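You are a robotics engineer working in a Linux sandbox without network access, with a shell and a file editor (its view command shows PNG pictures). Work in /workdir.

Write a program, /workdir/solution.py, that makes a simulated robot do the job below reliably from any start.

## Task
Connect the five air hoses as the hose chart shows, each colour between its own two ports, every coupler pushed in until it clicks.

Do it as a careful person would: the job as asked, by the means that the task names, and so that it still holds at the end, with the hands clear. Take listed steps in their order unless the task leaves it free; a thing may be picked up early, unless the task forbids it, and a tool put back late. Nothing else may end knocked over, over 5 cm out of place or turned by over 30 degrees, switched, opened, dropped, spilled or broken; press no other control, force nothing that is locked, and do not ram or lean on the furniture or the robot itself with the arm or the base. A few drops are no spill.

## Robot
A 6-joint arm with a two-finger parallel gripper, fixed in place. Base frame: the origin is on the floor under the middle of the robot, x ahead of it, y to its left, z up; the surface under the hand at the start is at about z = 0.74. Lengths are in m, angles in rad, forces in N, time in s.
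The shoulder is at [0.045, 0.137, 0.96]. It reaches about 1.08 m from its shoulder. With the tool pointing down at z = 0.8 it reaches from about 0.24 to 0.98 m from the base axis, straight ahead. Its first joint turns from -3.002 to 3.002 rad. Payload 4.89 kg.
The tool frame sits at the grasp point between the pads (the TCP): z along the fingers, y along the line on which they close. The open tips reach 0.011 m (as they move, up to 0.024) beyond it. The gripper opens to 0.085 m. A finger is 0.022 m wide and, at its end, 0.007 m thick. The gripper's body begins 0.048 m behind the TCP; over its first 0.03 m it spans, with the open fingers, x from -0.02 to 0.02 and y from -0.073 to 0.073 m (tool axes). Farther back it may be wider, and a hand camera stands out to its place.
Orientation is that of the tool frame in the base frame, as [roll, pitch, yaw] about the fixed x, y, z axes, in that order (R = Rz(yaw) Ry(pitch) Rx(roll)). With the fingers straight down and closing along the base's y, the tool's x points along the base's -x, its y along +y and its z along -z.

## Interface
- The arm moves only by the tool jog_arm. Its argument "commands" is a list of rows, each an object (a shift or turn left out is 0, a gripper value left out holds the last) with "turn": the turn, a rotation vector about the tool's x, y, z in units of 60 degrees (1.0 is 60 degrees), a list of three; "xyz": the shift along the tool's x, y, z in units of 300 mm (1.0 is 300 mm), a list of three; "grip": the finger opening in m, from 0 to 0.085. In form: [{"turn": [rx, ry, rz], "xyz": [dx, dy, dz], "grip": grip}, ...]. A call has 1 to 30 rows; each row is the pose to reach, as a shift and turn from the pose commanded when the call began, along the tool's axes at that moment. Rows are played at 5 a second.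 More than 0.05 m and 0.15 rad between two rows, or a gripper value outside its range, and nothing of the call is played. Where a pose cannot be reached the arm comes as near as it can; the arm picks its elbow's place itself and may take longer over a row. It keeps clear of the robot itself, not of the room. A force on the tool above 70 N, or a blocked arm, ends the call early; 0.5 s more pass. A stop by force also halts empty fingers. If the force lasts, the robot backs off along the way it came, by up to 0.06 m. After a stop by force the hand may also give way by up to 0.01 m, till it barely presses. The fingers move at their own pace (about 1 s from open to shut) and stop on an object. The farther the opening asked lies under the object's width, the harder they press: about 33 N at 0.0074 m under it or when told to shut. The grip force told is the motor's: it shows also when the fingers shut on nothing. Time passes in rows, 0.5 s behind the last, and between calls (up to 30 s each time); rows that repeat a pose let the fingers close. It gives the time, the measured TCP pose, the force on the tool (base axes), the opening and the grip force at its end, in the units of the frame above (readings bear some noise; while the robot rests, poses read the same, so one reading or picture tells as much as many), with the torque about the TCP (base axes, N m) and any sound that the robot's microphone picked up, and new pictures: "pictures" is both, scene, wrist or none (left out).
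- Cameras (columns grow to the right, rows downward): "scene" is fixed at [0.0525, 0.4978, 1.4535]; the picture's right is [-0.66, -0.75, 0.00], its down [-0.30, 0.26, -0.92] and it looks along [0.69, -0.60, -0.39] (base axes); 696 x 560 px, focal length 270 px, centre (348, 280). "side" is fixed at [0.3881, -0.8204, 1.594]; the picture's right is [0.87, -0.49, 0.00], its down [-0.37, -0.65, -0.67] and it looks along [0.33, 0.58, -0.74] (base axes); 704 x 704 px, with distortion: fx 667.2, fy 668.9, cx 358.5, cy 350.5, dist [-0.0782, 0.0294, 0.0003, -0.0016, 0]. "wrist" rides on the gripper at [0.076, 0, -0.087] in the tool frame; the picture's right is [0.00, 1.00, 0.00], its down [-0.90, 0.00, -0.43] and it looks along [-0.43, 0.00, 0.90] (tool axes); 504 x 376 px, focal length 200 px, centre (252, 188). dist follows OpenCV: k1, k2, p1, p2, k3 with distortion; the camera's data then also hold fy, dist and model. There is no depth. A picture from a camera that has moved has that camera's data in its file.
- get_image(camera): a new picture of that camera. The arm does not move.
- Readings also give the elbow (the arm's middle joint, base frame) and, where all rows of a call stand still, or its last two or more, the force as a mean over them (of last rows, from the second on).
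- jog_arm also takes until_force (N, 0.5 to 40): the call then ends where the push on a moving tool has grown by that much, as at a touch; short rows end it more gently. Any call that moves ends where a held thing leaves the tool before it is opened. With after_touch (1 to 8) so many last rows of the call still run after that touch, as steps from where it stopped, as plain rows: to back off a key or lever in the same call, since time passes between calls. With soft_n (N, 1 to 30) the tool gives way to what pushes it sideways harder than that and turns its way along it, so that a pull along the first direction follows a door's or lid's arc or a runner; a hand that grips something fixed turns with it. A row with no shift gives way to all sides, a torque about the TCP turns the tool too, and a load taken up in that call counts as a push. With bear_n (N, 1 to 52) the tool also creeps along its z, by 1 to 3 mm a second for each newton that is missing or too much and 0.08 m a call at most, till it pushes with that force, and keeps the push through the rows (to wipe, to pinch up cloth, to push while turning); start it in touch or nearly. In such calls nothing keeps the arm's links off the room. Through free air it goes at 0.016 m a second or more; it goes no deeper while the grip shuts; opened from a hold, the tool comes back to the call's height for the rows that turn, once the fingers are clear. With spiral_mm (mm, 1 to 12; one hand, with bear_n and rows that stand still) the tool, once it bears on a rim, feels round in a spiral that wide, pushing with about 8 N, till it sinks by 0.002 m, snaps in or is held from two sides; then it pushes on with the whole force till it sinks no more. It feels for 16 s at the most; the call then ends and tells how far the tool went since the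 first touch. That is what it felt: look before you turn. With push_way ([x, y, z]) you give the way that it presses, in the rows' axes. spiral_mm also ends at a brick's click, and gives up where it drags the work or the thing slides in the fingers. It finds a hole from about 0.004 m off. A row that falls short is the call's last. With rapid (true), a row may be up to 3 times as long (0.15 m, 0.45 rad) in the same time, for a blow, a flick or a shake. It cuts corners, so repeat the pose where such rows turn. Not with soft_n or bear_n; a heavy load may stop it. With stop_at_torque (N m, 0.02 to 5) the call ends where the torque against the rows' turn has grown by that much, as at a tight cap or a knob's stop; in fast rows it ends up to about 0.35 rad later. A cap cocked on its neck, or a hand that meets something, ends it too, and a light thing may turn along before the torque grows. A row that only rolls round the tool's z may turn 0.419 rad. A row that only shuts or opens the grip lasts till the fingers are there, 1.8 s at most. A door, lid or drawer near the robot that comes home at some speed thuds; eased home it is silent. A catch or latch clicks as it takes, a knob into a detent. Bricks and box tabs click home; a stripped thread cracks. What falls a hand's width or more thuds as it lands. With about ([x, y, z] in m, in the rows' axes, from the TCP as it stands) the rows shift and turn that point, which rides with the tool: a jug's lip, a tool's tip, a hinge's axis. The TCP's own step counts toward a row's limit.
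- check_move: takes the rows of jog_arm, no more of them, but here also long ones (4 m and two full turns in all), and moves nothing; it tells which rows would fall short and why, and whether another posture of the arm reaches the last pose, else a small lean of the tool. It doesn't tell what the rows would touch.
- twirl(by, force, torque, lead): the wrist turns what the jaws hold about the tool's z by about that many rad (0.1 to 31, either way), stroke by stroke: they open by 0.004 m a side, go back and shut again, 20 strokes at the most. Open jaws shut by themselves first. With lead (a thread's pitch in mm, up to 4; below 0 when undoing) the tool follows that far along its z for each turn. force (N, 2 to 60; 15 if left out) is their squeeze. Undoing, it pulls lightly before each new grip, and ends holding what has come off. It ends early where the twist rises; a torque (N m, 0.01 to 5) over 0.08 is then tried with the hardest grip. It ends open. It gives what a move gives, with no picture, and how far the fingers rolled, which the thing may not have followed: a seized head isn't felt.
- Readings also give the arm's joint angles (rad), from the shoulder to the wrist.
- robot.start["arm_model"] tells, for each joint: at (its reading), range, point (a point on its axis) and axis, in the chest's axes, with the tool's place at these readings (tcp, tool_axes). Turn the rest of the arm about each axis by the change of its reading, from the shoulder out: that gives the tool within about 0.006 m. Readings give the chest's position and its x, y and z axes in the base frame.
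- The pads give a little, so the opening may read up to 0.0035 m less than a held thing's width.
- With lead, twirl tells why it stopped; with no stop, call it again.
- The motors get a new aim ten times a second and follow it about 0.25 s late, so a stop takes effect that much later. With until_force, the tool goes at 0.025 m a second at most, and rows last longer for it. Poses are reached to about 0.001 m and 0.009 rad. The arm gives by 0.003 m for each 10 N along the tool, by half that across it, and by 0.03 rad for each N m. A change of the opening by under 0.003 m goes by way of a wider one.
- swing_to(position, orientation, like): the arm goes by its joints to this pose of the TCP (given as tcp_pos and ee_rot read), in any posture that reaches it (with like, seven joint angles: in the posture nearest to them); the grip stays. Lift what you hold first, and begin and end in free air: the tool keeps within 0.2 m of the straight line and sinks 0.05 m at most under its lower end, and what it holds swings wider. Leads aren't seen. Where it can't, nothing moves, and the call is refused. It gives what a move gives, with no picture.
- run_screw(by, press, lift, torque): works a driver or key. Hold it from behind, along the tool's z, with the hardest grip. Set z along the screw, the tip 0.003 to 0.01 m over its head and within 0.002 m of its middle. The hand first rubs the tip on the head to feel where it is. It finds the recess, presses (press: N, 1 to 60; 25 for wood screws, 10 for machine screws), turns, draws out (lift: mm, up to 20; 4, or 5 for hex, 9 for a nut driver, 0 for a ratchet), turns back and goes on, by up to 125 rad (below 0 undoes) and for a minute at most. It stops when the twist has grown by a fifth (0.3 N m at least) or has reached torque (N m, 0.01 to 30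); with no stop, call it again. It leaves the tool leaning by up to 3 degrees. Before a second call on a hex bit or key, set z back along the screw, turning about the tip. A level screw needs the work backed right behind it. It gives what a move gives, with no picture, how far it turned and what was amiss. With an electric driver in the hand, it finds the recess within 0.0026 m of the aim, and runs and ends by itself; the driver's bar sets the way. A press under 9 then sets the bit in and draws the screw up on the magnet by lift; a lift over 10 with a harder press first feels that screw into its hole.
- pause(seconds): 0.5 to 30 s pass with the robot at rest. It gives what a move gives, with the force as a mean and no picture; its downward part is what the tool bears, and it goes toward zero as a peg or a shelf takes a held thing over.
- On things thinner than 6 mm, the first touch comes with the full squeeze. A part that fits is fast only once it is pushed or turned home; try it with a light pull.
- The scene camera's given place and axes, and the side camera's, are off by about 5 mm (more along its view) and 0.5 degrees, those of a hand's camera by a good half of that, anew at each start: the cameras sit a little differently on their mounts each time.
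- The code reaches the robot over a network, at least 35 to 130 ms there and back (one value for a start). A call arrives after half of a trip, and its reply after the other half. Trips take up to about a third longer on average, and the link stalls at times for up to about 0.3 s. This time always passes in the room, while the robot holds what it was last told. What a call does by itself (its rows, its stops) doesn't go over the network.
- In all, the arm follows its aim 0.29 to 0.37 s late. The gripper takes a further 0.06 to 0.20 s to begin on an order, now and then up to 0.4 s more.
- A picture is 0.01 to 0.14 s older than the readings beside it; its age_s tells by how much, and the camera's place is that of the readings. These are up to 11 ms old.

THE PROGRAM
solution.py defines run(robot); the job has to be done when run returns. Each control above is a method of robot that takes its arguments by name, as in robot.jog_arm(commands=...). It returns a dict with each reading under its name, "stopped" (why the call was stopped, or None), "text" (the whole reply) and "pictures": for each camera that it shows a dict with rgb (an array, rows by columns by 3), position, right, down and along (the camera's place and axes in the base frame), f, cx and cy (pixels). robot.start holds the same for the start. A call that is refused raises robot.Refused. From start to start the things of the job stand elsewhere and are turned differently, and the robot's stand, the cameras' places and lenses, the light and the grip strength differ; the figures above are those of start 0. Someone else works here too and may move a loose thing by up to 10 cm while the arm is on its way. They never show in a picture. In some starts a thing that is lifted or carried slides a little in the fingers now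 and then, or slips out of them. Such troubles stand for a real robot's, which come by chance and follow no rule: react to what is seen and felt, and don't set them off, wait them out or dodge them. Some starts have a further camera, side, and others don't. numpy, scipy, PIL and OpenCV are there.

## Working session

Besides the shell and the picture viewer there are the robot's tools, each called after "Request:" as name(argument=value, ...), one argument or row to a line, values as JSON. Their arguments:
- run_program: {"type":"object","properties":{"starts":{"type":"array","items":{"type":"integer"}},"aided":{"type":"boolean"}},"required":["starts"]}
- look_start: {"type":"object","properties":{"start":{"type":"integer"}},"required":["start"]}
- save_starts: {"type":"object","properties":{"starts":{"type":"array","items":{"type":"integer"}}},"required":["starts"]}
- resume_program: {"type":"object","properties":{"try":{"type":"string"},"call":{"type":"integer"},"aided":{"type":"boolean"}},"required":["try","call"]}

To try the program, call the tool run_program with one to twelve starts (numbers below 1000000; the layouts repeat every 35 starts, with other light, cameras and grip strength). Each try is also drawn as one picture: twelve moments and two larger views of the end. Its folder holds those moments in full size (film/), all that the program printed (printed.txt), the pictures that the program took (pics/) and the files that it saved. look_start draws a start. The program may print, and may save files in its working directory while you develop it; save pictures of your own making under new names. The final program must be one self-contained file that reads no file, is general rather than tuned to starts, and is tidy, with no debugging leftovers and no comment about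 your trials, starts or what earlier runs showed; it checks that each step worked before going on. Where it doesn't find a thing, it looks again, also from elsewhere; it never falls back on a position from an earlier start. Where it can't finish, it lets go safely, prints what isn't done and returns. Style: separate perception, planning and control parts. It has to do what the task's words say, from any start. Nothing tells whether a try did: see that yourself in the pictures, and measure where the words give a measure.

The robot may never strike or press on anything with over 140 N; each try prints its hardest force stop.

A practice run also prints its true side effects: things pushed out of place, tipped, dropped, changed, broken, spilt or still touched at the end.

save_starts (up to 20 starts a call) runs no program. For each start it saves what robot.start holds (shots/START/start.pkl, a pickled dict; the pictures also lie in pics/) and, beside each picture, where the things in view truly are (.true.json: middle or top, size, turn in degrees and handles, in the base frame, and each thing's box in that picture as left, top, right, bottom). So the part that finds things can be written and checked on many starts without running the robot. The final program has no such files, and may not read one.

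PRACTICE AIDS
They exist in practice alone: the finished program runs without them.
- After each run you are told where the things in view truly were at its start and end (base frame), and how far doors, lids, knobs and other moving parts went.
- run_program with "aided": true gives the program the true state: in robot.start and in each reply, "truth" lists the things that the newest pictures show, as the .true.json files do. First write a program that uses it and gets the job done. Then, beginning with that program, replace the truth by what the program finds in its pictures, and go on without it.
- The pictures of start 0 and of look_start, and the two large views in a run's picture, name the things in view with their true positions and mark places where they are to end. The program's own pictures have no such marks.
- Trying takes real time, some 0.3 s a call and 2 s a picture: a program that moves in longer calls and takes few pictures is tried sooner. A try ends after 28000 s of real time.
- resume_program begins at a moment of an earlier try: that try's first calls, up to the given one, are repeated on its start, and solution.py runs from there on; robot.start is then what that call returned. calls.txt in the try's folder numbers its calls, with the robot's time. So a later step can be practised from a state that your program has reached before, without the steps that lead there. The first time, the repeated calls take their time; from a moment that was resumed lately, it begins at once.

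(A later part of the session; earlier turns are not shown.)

Request:
run_program(
  starts=[1000,1001,1002,1003,1004,1005,1006,1007,1008,1009,1010,1011],
)

```text
start 1000: the program ran to its end; ended at 1425 s after 728 calls; force stops 0; side effects: none; picture: runs/034_start1000/film.png
truly, at the start (base frame, m): blue hose middle [0.507, -0.108, 0.744]; blue coupler middle [0.487, 0.044, 0.747], turned -172.0 degrees; blue coupler middle [0.525, -0.261, 0.747], turned -172.0 degrees; red hose middle [0.767, -0.199, 0.743]; red coupler middle [0.749, 0.009, 0.747], turned -178.0 degrees; red coupler middle [0.783, -0.407, 0.747], turned -178.0 degrees; yellow hose middle [0.71, -0.213, 0.743]; yellow coupler middle [0.736, 0.079, 0.747], turned 173.0 degrees; yellow coupler middle [0.683, -0.506, 0.747], turned 173.0 degrees; green hose middle [0.477, -0.374, 0.744]; green coupler middle [0.454, -0.192, 0.747], turned -173.0 degrees; green coupler middle [0.499, -0.556, 0.747], turned -173.0 degrees; black hose middle [0.734, -0.287, 0.743]; black coupler middle [0.745, -0.089, 0.747], turned 175.0 degrees; black coupler middle [0.721, -0.485, 0.747], turned 175.0 degrees
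truly, at the end (base frame, m): blue hose middle [0.595, -0.137, 0.884]; blue coupler middle [0.576, -0.1, 0.805], turned -1.0 degrees; blue coupler middle [0.576, -0.168, 0.805], turned -176.0 degrees; red hose middle [0.581, -0.122, 0.871]; red coupler middle [0.576, 0.01, 0.805], turned -1.0 degrees; red coupler middle [0.576, -0.204, 0.805], turned 178.0 degrees; yellow hose middle [0.571, -0.077, 0.837]; yellow coupler middle [0.577, -0.276, 0.805], turned -1.0 degrees; yellow coupler middle [0.577, 0.12, 0.805], turned 179.0 degrees; green hose middle [0.595, -0.304, 0.895]; green coupler middle [0.577, -0.24, 0.805], turned 40.0 degrees; green coupler middle [0.577, -0.385, 0.805], turned -180.0 degrees; black hose middle [0.611, -0.395, 0.891]; black coupler middle [0.577, -0.312, 0.805], turned 0.0 degrees; black coupler middle [0.577, -0.495, 0.805], turned 178.0 degrees

start 1001: the program ran to its end; ended at 1151 s after 631 calls; force stops 0; side effects: none; picture: runs/034_start1001/film.png
truly, at the start (base frame, m): blue hose middle [0.574, -0.114, 0.744]; blue coupler middle [0.544, 0.036, 0.747], turned -168.0 degrees; blue coupler middle [0.603, -0.265, 0.747], turned -168.0 degrees; red hose middle [0.809, -0.201, 0.745]; red coupler middle [0.824, 0.007, 0.747], turned 171.0 degrees; red coupler middle [0.781, -0.408, 0.748], turned -100.0 degrees; yellow hose middle [0.787, -0.246, 0.744]; yellow coupler middle [0.759, 0.044, 0.747], turned 177.0 degrees; yellow coupler middle [0.882, -0.516, 0.747], turned -129.0 degrees; green hose middle [0.559, -0.381, 0.744]; green coupler middle [0.52, -0.202, 0.747], turned -168.0 degrees; green coupler middle [0.596, -0.561, 0.747], turned -168.0 degrees; black hose middle [0.801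, -0.405, 0.743]; black coupler middle [0.825, -0.208, 0.747], turned 171.0 degrees; black coupler middle [0.773, -0.602, 0.747], turned 168.0 degrees
truly, at the end (base frame, m): blue hose middle [0.686, -0.194, 0.887]; blue coupler middle [0.676, -0.15, 0.805], turned -1.0 degrees; blue coupler middle [0.676, -0.218, 0.805], turned 106.0 degrees; red hose middle [0.703, -0.159, 0.893]; red coupler middle [0.677, -0.04, 0.805], turned 0.0 degrees; red coupler middle [0.677, -0.254, 0.805], turned 138.0 degrees; yellow hose middle [0.693, -0.108, 0.892]; yellow coupler middle [0.677, -0.326, 0.805], turned 0.0 degrees; yellow coupler middle [0.677, 0.07, 0.805], turned -172.0 degrees; green hose middle [0.694, -0.35, 0.895]; green coupler middle [0.677, -0.29, 0.805], turned 30.0 degrees; green coupler middle [0.677, -0.435, 0.805], turned -178.0 degrees; black hose middle [0.711, -0.453, 0.892]; black coupler middle [0.677, -0.545, 0.805], turned 2.0 degrees; black coupler middle [0.677, -0.362, 0.805], turned -179.0 degrees

start 1002: the program ran to its end; ended at 1127 s after 589 calls; force stops 0; side effects: none; picture: runs/034_start1002/film.png
truly, at the start (base frame, m): blue hose middle [0.508, -0.11, 0.744]; blue coupler middle [0.509, 0.042, 0.747], turned -178.0 degrees; blue coupler middle [0.483, -0.261, 0.747], turned 163.0 degrees; red hose middle [0.865, -0.112, 0.747]; red coupler middle [0.87, 0.094, 0.747], turned 172.0 degrees; red coupler middle [0.906, -0.316, 0.747], turned 13.0 degrees; yellow hose middle [0.784, -0.124, 0.743]; yellow coupler middle [0.766, 0.169, 0.747], turned -178.0 degrees; yellow coupler middle [0.8, -0.417, 0.747], turned -178.0 degrees; green hose middle [0.542, -0.245, 0.744]; green coupler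 middle [0.552, -0.061, 0.747], turned 169.0 degrees; green coupler middle [0.529, -0.428, 0.747], turned 170.0 degrees; black hose middle [0.86, -0.199, 0.745]; black coupler middle [0.84, -0.002, 0.748], turned -98.0 degrees; black coupler middle [0.87, -0.397, 0.747], turned -179.0 degrees
truly, at the end (base frame, m): blue hose middle [0.686, -0.021, 0.886]; blue coupler middle [0.676, 0.0, 0.805], turned 46.0 degrees; blue coupler middle [0.677, -0.068, 0.805], turned -180.0 degrees; red hose middle [0.71, -0.003, 0.892]; red coupler middle [0.677, 0.11, 0.805], turned -180.0 degrees; red coupler middle [0.677, -0.104, 0.805], turned -42.0 degrees; yellow hose middle [0.71, 0.037, 0.907]; yellow coupler middle [0.677, -0.176, 0.805], turned 0.0 degrees; yellow coupler middle [0.677, 0.22, 0.805], turned -164.0 degrees; green hose middle [0.701, -0.202, 0.893]; green coupler middle [0.677, -0.14, 0.805], turned 40.0 degrees; green coupler middle [0.677, -0.285, 0.805], turned -180.0 degrees; black hose middle [0.715, -0.305, 0.889]; black coupler middle [0.677, -0.395, 0.805], turned 3.0 degrees; black coupler middle [0.677, -0.212, 0.805], turned -179.0 degrees

start 1003: the program ran to its end; ended at 1300 s after 685 calls; force stops 0; side effects: none; picture: runs/034_start1003/film.png
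truly, at the start (base frame, m): blue hose middle [0.509, -0.104, 0.744]; blue coupler middle [0.496, 0.049, 0.747], turned -175.0 degrees; blue coupler middle [0.52, -0.258, 0.747], turned -175.0 degrees; red hose middle [0.737, -0.168, 0.746]; red coupler middle [0.765, 0.029, 0.747], turned 161.0 degrees; red coupler middle [0.815, -0.346, 0.747], turned 45.0 degrees; yellow hose middle [0.679, -0.265, 0.743]; yellow coupler middle [0.656, 0.028, 0.747], turned -178.0 degrees; yellow coupler middle [0.699, -0.558, 0.747], turned -177.0 degrees; green hose middle [0.476, -0.259, 0.744]; green coupler middle [0.442, -0.079, 0.747], turned -170.0 degrees; green coupler middle [0.507, -0.44, 0.747], turned -170.0 degrees; black hose middle [0.763, -0.308, 0.746]; black coupler middle [0.783, -0.11, 0.747], turned 176.0 degrees; black coupler middle [0.741, -0.505, 0.747], turned 168.0 degrees; hose chart middle [0.924, -0.103, 0.873], turned -91.0 degrees
truly, at the end (base frame, m): blue hose middle [0.594, -0.135, 0.885]; blue coupler middle [0.576, -0.1, 0.805], turned -4.0 degrees; blue coupler middle [0.577, -0.168, 0.805], turned -148.0 degrees; red hose middle [0.607, -0.1, 0.894]; red coupler middle [0.577, 0.01, 0.805], turned -46.0 degrees; red coupler middle [0.576, -0.204, 0.805], turned -125.0 degrees; yellow hose middle [0.567, -0.075, 0.834]; yellow coupler middle [0.576, -0.276, 0.805], turned 0.0 degrees; yellow coupler middle [0.577, 0.12, 0.805], turned 179.0 degrees; green hose middle [0.599, -0.318, 0.893]; green coupler middle [0.577, -0.24, 0.805], turned -1.0 degrees; green coupler middle [0.577, -0.385, 0.805], turned 143.0 degrees; black hose middle [0.591, -0.415, 0.9]; black coupler middle [0.577, -0.312, 0.805], turned -1.0 degrees;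 black coupler middle [0.576, -0.495, 0.805], turned 137.0 degrees

start 1004: the program ran to its end; ended at 1094 s after 596 calls; force stops 0; side effects: none; picture: runs/034_start1004/film.png
truly, at the start (base frame, m): blue hose middle [0.522, -0.12, 0.744]; blue coupler middle [0.466, 0.023, 0.747], turned -164.0 degrees; blue coupler middle [0.577, -0.264, 0.747], turned -163.0 degrees; red hose middle [0.783, -0.11, 0.743]; red coupler middle [0.822, 0.094, 0.747], turned 168.0 degrees; red coupler middle [0.742, -0.315, 0.747], turned 167.0 degrees; yellow hose middle [0.695, -0.184, 0.743]; yellow coupler middle [0.686, 0.109, 0.747], turned 180.0 degrees; yellow coupler middle [0.701, -0.478, 0.747], turned -180.0 degrees; green hose middle [0.511, -0.244, 0.745]; green coupler middle [0.54, -0.063, 0.748], turned -107.0 degrees; green coupler middle [0.499, -0.427, 0.747], turned 176.0 degrees; black hose middle [0.765, -0.25, 0.745]; black coupler middle [0.731, -0.059, 0.748], turned -65.0 degrees; black coupler middle [0.756, -0.448, 0.747], turned 172.0 degrees
truly, at the end (base frame, m): blue hose middle [0.649, -0.136, 0.883]; blue coupler middle [0.626, -0.1, 0.805], turned 0.0 degrees; blue coupler middle [0.627, -0.168, 0.805], turned -159.0 degrees; red hose middle [0.651, -0.108, 0.892]; red coupler middle [0.627, 0.01, 0.805], turned 0.0 degrees; red coupler middle [0.627, -0.204, 0.805], turned 137.0 degrees; yellow hose middle [0.655, -0.061, 0.901]; yellow coupler middle [0.626, -0.276, 0.805], turned 0.0 degrees; yellow coupler middle [0.627, 0.12, 0.805], turned -162.0 degrees; green hose middle [0.639, -0.303, 0.897]; green coupler middle [0.627, -0.239, 0.805], turned 131.0 degrees; green coupler middle [0.627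, -0.385, 0.805], turned 91.0 degrees; black hose middle [0.648, -0.391, 0.897]; black coupler middle [0.627, -0.312, 0.805], turned 43.0 degrees; black coupler middle [0.627, -0.495, 0.805], turned -180.0 degrees

start 1005: the program ran to its end; ended at 1134 s after 621 calls; force stops 0; side effects: none; picture: runs/034_start1005/film.png
truly, at the start (base frame, m): blue hose middle [0.615, -0.005, 0.744]; blue coupler middle [0.642, 0.146, 0.747], turned 171.0 degrees; blue coupler middle [0.586, -0.156, 0.747], turned 170.0 degrees; red hose middle [0.849, 0.023, 0.743]; red coupler middle [0.853, 0.232, 0.747], turned 175.0 degrees; red coupler middle [0.85, -0.185, 0.747], turned 180.0 degrees; yellow hose middle [0.838, -0.166, 0.743]; yellow coupler middle [0.813, 0.127, 0.747], turned -178.0 degrees; yellow coupler middle [0.861, -0.458, 0.747], turned -178.0 degrees; green hose middle [0.625, -0.129, 0.745]; green coupler middle [0.594, 0.052, 0.748], turned -78.0 degrees; green coupler middle [0.644, -0.311, 0.747], turned -175.0 degrees; black hose middle [0.894, -0.153, 0.743]; black coupler middle [0.909, 0.045, 0.747], turned 174.0 degrees; black coupler middle [0.878, -0.351, 0.747], turned 174.0 degrees
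truly, at the end (base frame, m): blue hose middle [0.736, -0.021, 0.886]; blue coupler middle [0.726, 0.0, 0.806], turned 45.0 degrees; blue coupler middle [0.727, -0.068, 0.805], turned -180.0 degrees; red hose middle [0.747, -0.009, 0.899]; red coupler middle [0.727, 0.11, 0.805], turned -1.0 degrees; red coupler middle [0.726, -0.104, 0.805], turned 136.0 degrees; yellow hose middle [0.737, 0.041, 0.91]; yellow coupler middle [0.727, -0.176, 0.805], turned 0.0 degrees; yellow coupler middle [0.726, 0.22, 0.805], turned -135.0 degrees; green hose middle [0.743, -0.201, 0.896]; green coupler middle [0.727, -0.14, 0.805], turned -2.0 degrees; green coupler middle [0.727, -0.285, 0.805], turned -135.0 degrees; black hose middle [0.745, -0.314, 0.899]; black coupler middle [0.727, -0.212, 0.805], turned -1.0 degrees; black coupler middle [0.727, -0.395, 0.806], turned 135.0 degrees

start 1006: the program ran to its end; ended at 1115 s after 604 calls; force stops 0; side effects: none; picture: runs/034_start1006/film.png
truly, at the start (base frame, m): blue hose middle [0.516, -0.175, 0.745]; blue coupler middle [0.484, -0.025, 0.747], turned -171.0 degrees; blue coupler middle [0.547, -0.326, 0.748], turned -79.0 degrees; red hose middle [0.784, -0.086, 0.745]; red coupler middle [0.838, 0.115, 0.748], turned -17.0 degrees; red coupler middle [0.743, -0.29, 0.748], turned 171.0 degrees; yellow hose middle [0.733, -0.269, 0.744]; yellow coupler middle [0.786, 0.019, 0.748], turned -135.0 degrees; yellow coupler middle [0.666, -0.554, 0.747], turned 164.0 degrees; green hose middle [0.531, -0.29, 0.744]; green coupler middle [0.568, -0.11, 0.747], turned 167.0 degrees; green coupler middle [0.492, -0.469, 0.747], turned 167.0 degrees; black hose middle [0.825, -0.259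, 0.743]; black coupler middle [0.846, -0.061, 0.747], turned 172.0 degrees; black coupler middle [0.802, -0.456, 0.747], turned 172.0 degrees
truly, at the end (base frame, m): blue hose middle [0.642, -0.136, 0.886]; blue coupler middle [0.626, -0.1, 0.805], turned 1.0 degrees; blue coupler middle [0.626, -0.168, 0.805], turned 179.0 degrees; red hose middle [0.658, -0.102, 0.891]; red coupler middle [0.627, 0.01, 0.805], turned 0.0 degrees; red coupler middle [0.626, -0.204, 0.805], turned 135.0 degrees; yellow hose middle [0.621, -0.091, 0.854]; yellow coupler middle [0.627, 0.12, 0.805], turned 89.0 degrees; yellow coupler middle [0.627, -0.276, 0.805], turned 44.0 degrees; green hose middle [0.638, -0.301, 0.897]; green coupler middle [0.627, -0.24, 0.806], turned 41.0 degrees; green coupler middle [0.627, -0.385, 0.805], turned -179.0 degrees; black hose middle [0.643, -0.414, 0.899]; black coupler middle [0.627, -0.312, 0.805], turned 0.0 degrees; black coupler middle [0.626, -0.495, 0.805], turned 135.0 degrees

start 1007: the program ran to its end; ended at 1122 s after 631 calls; force stops 0; side effects: none; picture: runs/034_start1007/film.png
truly, at the start (base frame, m): blue hose middle [0.654, -0.248, 0.744]; blue coupler middle [0.647, -0.095, 0.747], turned -177.0 degrees; blue coupler middle [0.661, -0.402, 0.747], turned -177.0 degrees; red hose middle [0.87, -0.199, 0.745]; red coupler middle [0.888, 0.008, 0.747], turned 172.0 degrees; red coupler middle [0.846, -0.406, 0.752], turned -157.0 degrees; yellow hose middle [0.829, -0.225, 0.743]; yellow coupler middle [0.849, 0.067, 0.747], turned 178.0 degrees; yellow coupler middle [0.799, -0.516, 0.747], turned -174.0 degrees; green hose middle [0.566, -0.347, 0.744]; green coupler middle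 [0.541, -0.166, 0.747], turned -173.0 degrees; green coupler middle [0.59, -0.529, 0.747], turned -173.0 degrees; black hose middle [0.822, -0.314, 0.745]; black coupler middle [0.763, -0.124, 0.747], turned -163.0 degrees; black coupler middle [0.886, -0.501, 0.747], turned -166.0 degrees
truly, at the end (base frame, m): blue hose middle [0.741, -0.193, 0.886]; blue coupler middle [0.726, -0.15, 0.805], turned -2.0 degrees; blue coupler middle [0.727, -0.218, 0.805], turned 138.0 degrees; red hose middle [0.752, -0.157, 0.896]; red coupler middle [0.727, -0.04, 0.805], turned 0.0 degrees; red coupler middle [0.727, -0.254, 0.805], turned 136.0 degrees; yellow hose middle [0.75, -0.108, 0.902]; yellow coupler middle [0.727, -0.326, 0.805], turned 1.0 degrees; yellow coupler middle [0.727, 0.07, 0.805], turned -134.0 degrees; green hose middle [0.738, -0.351, 0.897]; green coupler middle [0.727, -0.29, 0.805], turned 73.0 degrees; green coupler middle [0.727, -0.435, 0.805], turned -179.0 degrees; black hose middle [0.745, -0.44, 0.898]; black coupler middle [0.726, -0.362, 0.805], turned 45.0 degrees; black coupler middle [0.727, -0.545, 0.805], turned -180.0 degrees

start 1008: the program ran to its end; ended at 1142 s after 596 calls; force stops 0; side effects: none; picture: runs/034_start1008/film.png
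truly, at the start (base frame, m): blue hose middle [0.523, -0.088, 0.744]; blue coupler middle [0.512, 0.065, 0.747], turned -175.0 degrees; blue coupler middle [0.532, -0.241, 0.747], turned -175.0 degrees; red hose middle [0.807, -0.153, 0.747]; red coupler middle [0.832, 0.054, 0.747], turned 168.0 degrees; red coupler middle [0.754, -0.353, 0.748], turned -111.0 degrees; yellow hose middle [0.801, -0.231, 0.745]; yellow coupler middle [0.773, 0.061, 0.747], turned -175.0 degrees; yellow coupler middle [0.851, -0.521, 0.747], turned 7.0 degrees; green hose middle [0.555, -0.182, 0.744]; green coupler middle [0.574, 0.0, 0.747], turned 174.0 degrees; green coupler middle [0.534, -0.365, 0.747], turned 173.0 degrees; black hose middle [0.827, -0.256, 0.746]; black coupler middle [0.856, -0.059, 0.748], turned -97.0 degrees; black coupler middle [0.793, -0.451, 0.747], turned -35.0 degrees
truly, at the end (base frame, m): blue hose middle [0.694, -0.092, 0.885]; blue coupler middle [0.676, -0.05, 0.805], turned 1.0 degrees; blue coupler middle [0.677, -0.118, 0.805], turned 139.0 degrees; red hose middle [0.708, -0.06, 0.888]; red coupler middle [0.677, 0.06, 0.805], turned 1.0 degrees; red coupler middle [0.677, -0.154, 0.805], turned 139.0 degrees; yellow hose middle [0.69, -0.005, 0.9]; yellow coupler middle [0.677, -0.226, 0.805], turned -89.0 degrees; yellow coupler middle [0.677, 0.17, 0.805], turned -45.0 degrees; green hose middle [0.686, -0.251, 0.897]; green coupler middle [0.677, -0.19, 0.805], turned 57.0 degrees; green coupler middle [0.677, -0.335, 0.805], turned -180.0 degrees; black hose middle [0.686, -0.361, 0.902]; black coupler middle [0.677, -0.262, 0.805], turned -180.0 degrees; black coupler middle [0.677, -0.445, 0.805], turned -68.0 degrees

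start 1009: the program ran to its end; ended at 1220 s after 659 calls; force stops 0; side effects: none; picture: runs/034_start1009/film.png
truly, at the start (base frame, m): blue hose middle [0.526, -0.244, 0.744]; blue coupler middle [0.545, -0.092, 0.747], turned 174.0 degrees; blue coupler middle [0.507, -0.396, 0.747], turned 174.0 degrees; red hose middle [0.77, -0.264, 0.746]; red coupler middle [0.801, -0.058, 0.747], turned 169.0 degrees; red coupler middle [0.739, -0.47, 0.747], turned -171.0 degrees; yellow hose middle [0.77, -0.341, 0.743]; yellow coupler middle [0.746, -0.049, 0.747], turned -178.0 degrees; yellow coupler middle [0.795, -0.633, 0.747], turned -174.0 degrees; green hose middle [0.544, -0.387, 0.744]; green coupler middle [0.558, -0.204, 0.747], turned 175.0 degrees; green coupler middle [0.527, -0.57, 0.747], turned 175.0 degrees; black hose middle [0.789, -0.337, 0.747]; black coupler middle [0.719, -0.152, 0.748], turned -25.0 degrees; black coupler middle [0.832, -0.529, 0.747], turned -179.0 degrees
truly, at the end (base frame, m): blue hose middle [0.684, -0.221, 0.887]; blue coupler middle [0.675, -0.2, 0.806], turned 46.0 degrees; blue coupler middle [0.677, -0.268, 0.805], turned -180.0 degrees; red hose middle [0.698, -0.208, 0.898]; red coupler middle [0.677, -0.09, 0.805], turned 46.0 degrees; red coupler middle [0.677, -0.304, 0.805], turned 91.0 degrees; yellow hose middle [0.685, -0.156, 0.885]; yellow coupler middle [0.677, -0.376, 0.805], turned 1.0 degrees; yellow coupler middle [0.677, 0.02, 0.805], turned -136.0 degrees; green hose middle [0.689, -0.401, 0.897]; green coupler middle [0.677, -0.34, 0.805], turned 44.0 degrees; green coupler middle [0.677, -0.485, 0.805], turned 180.0 degrees; black hose middle [0.698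, -0.491, 0.897]; black coupler middle [0.676, -0.412, 0.805], turned 45.0 degrees; black coupler middle [0.677, -0.595, 0.805], turned -179.0 degrees

start 1010: the program ran to its end; ended at 1244 s after 656 calls; force stops 0; side effects: none; picture: runs/034_start1010/film.png
truly, at the start (base frame, m): blue hose middle [0.566, -0.12, 0.744]; blue coupler middle [0.539, 0.031, 0.747], turned -169.0 degrees; blue coupler middle [0.593, -0.271, 0.747], turned -169.0 degrees; red hose middle [0.817, -0.132, 0.743]; red coupler middle [0.814, 0.076, 0.747], turned 174.0 degrees; red coupler middle [0.831, -0.341, 0.747], turned -179.0 degrees; yellow hose middle [0.766, -0.267, 0.746]; yellow coupler middle [0.76, 0.022, 0.747], turned 177.0 degrees; yellow coupler middle [0.834, -0.549, 0.747], turned 16.0 degrees; green hose middle [0.616, -0.226, 0.744]; green coupler middle [0.618, -0.043, 0.747], turned 179.0 degrees; green coupler middle [0.612, -0.41, 0.747], turned 179.0 degrees; black hose middle [0.757, -0.334, 0.754]; black coupler middle [0.687, -0.162, 0.803], turned 125.0 degrees; black coupler middle [0.791, -0.527, 0.747], turned -87.0 degrees
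truly, at the end (base frame, m): blue hose middle [0.69, -0.092, 0.887]; blue coupler middle [0.676, -0.05, 0.805], turned 1.0 degrees; blue coupler middle [0.677, -0.118, 0.805], turned 137.0 degrees; red hose middle [0.705, -0.057, 0.895]; red coupler middle [0.677, 0.06, 0.805], turned 0.0 degrees; red coupler middle [0.677, -0.154, 0.805], turned 139.0 degrees; yellow hose middle [0.697, -0.006, 0.897]; yellow coupler middle [0.677, -0.226, 0.805], turned -44.0 degrees; yellow coupler middle [0.677, 0.17, 0.805], turned -91.0 degrees; green hose middle [0.692, -0.251, 0.896]; green coupler middle [0.677, -0.19, 0.805], turned 42.0 degrees; green coupler middle [0.677, -0.335, 0.805], turned -180.0 degrees; black hose middle [0.703, -0.342, 0.895]; black coupler middle [0.677, -0.262, 0.805], turned 47.0 degrees; black coupler middle [0.677, -0.445, 0.805], turned 180.0 degrees

start 1011: the program ran to its end; ended at 1154 s after 614 calls; force stops 0; side effects: none; picture: runs/034_start1011/film.png
truly, at the start (base frame, m): blue hose middle [0.658, -0.153, 0.744]; blue coupler middle [0.654, 0.0, 0.747], turned -178.0 degrees; blue coupler middle [0.662, -0.307, 0.747], turned -178.0 degrees; red hose middle [0.875, -0.139, 0.743]; red coupler middle [0.899, 0.068, 0.747], turned 171.0 degrees; red coupler middle [0.85, -0.346, 0.747], turned 171.0 degrees; yellow hose middle [0.826, -0.198, 0.743]; yellow coupler middle [0.839, 0.095, 0.747], turned 175.0 degrees; yellow coupler middle [0.81, -0.492, 0.747], turned 176.0 degrees; green hose middle [0.591, -0.352, 0.744]; green coupler middle [0.543, -0.175, 0.747], turned -165.0 degrees; green coupler middle [0.637, -0.53, 0.747], turned -165.0 degrees; black hose middle [0.912, -0.235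, 0.743]; black coupler middle [0.915, -0.037, 0.747], turned 177.0 degrees; black coupler middle [0.907, -0.434, 0.747], turned 177.0 degrees
truly, at the end (base frame, m): blue hose middle [0.741, -0.19, 0.886]; blue coupler middle [0.726, -0.15, 0.805], turned -1.0 degrees; blue coupler middle [0.727, -0.218, 0.805], turned 178.0 degrees; red hose middle [0.754, -0.156, 0.895]; red coupler middle [0.727, -0.04, 0.805], turned 0.0 degrees; red coupler middle [0.727, -0.254, 0.805], turned 137.0 degrees; yellow hose middle [0.748, -0.106, 0.902]; yellow coupler middle [0.727, -0.326, 0.805], turned 1.0 degrees; yellow coupler middle [0.727, 0.07, 0.805], turned -137.0 degrees; green hose middle [0.743, -0.35, 0.896]; green coupler middle [0.727, -0.29, 0.805], turned 46.0 degrees; green coupler middle [0.727, -0.435, 0.805], turned -179.0 degrees; black hose middle [0.745, -0.464, 0.899]; black coupler middle [0.727, -0.362, 0.805], turned 0.0 degrees; black coupler middle [0.727, -0.545, 0.806], turned 135.0 degrees
```

View /workdir/runs/034_start1000/film.png

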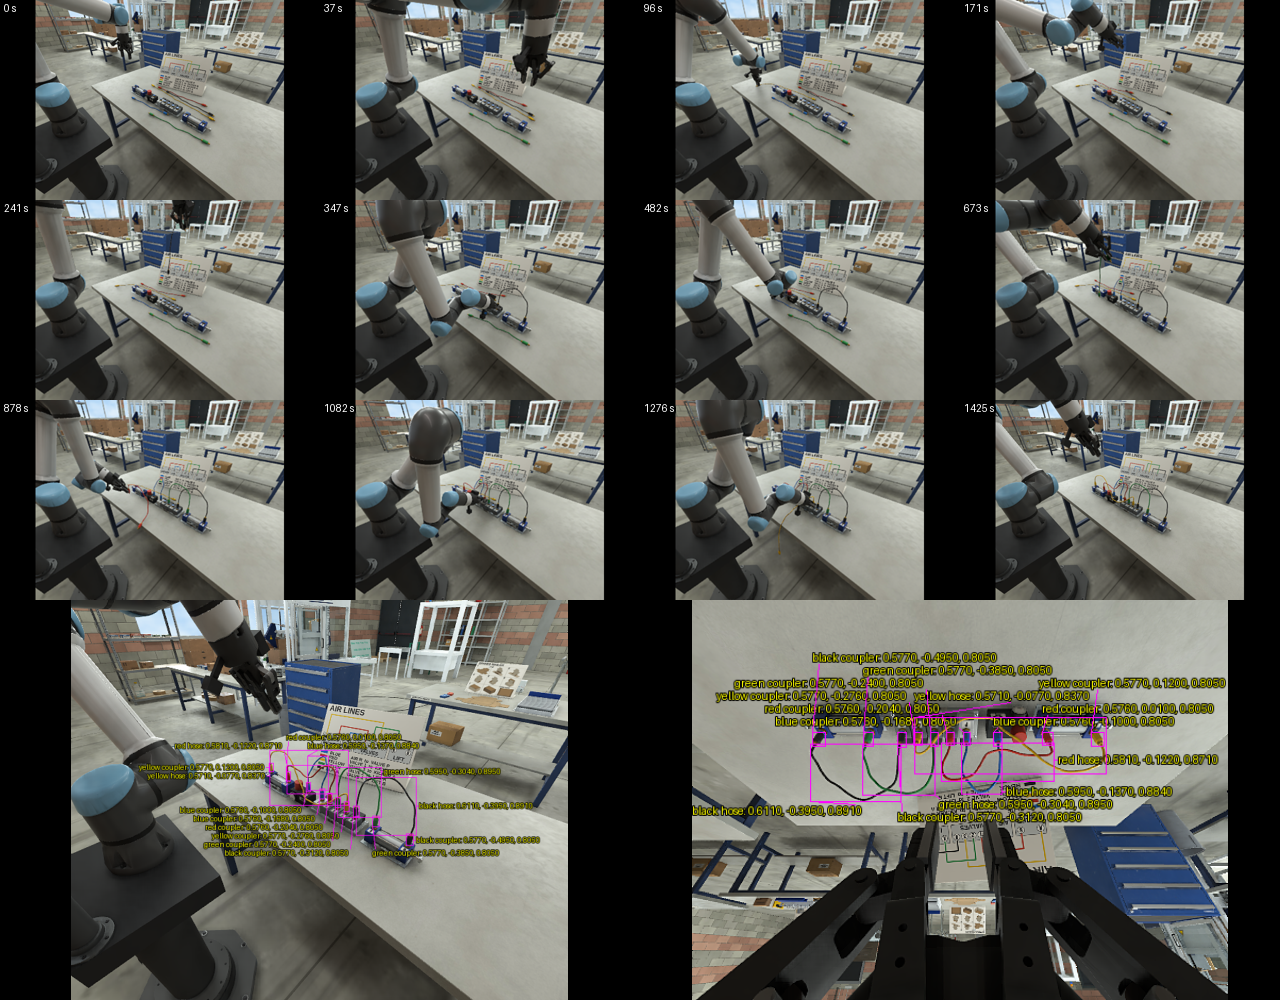

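```bash
cd /workdir; ls runs/034_start1000; head -3 runs/034_start1000/calls.txt | cut -c1-250; cmp solution.py runs/034_start1000/solution.py; df -h /workdir | tail -1
```

```text
calls.txt
film
film.png
pics
printed.txt
solution.py
1 2.9 s jog_arm
2 4.0 s pause
3 4.1 s get_image
/dev/vda        252G   18G   64G  22% /
```

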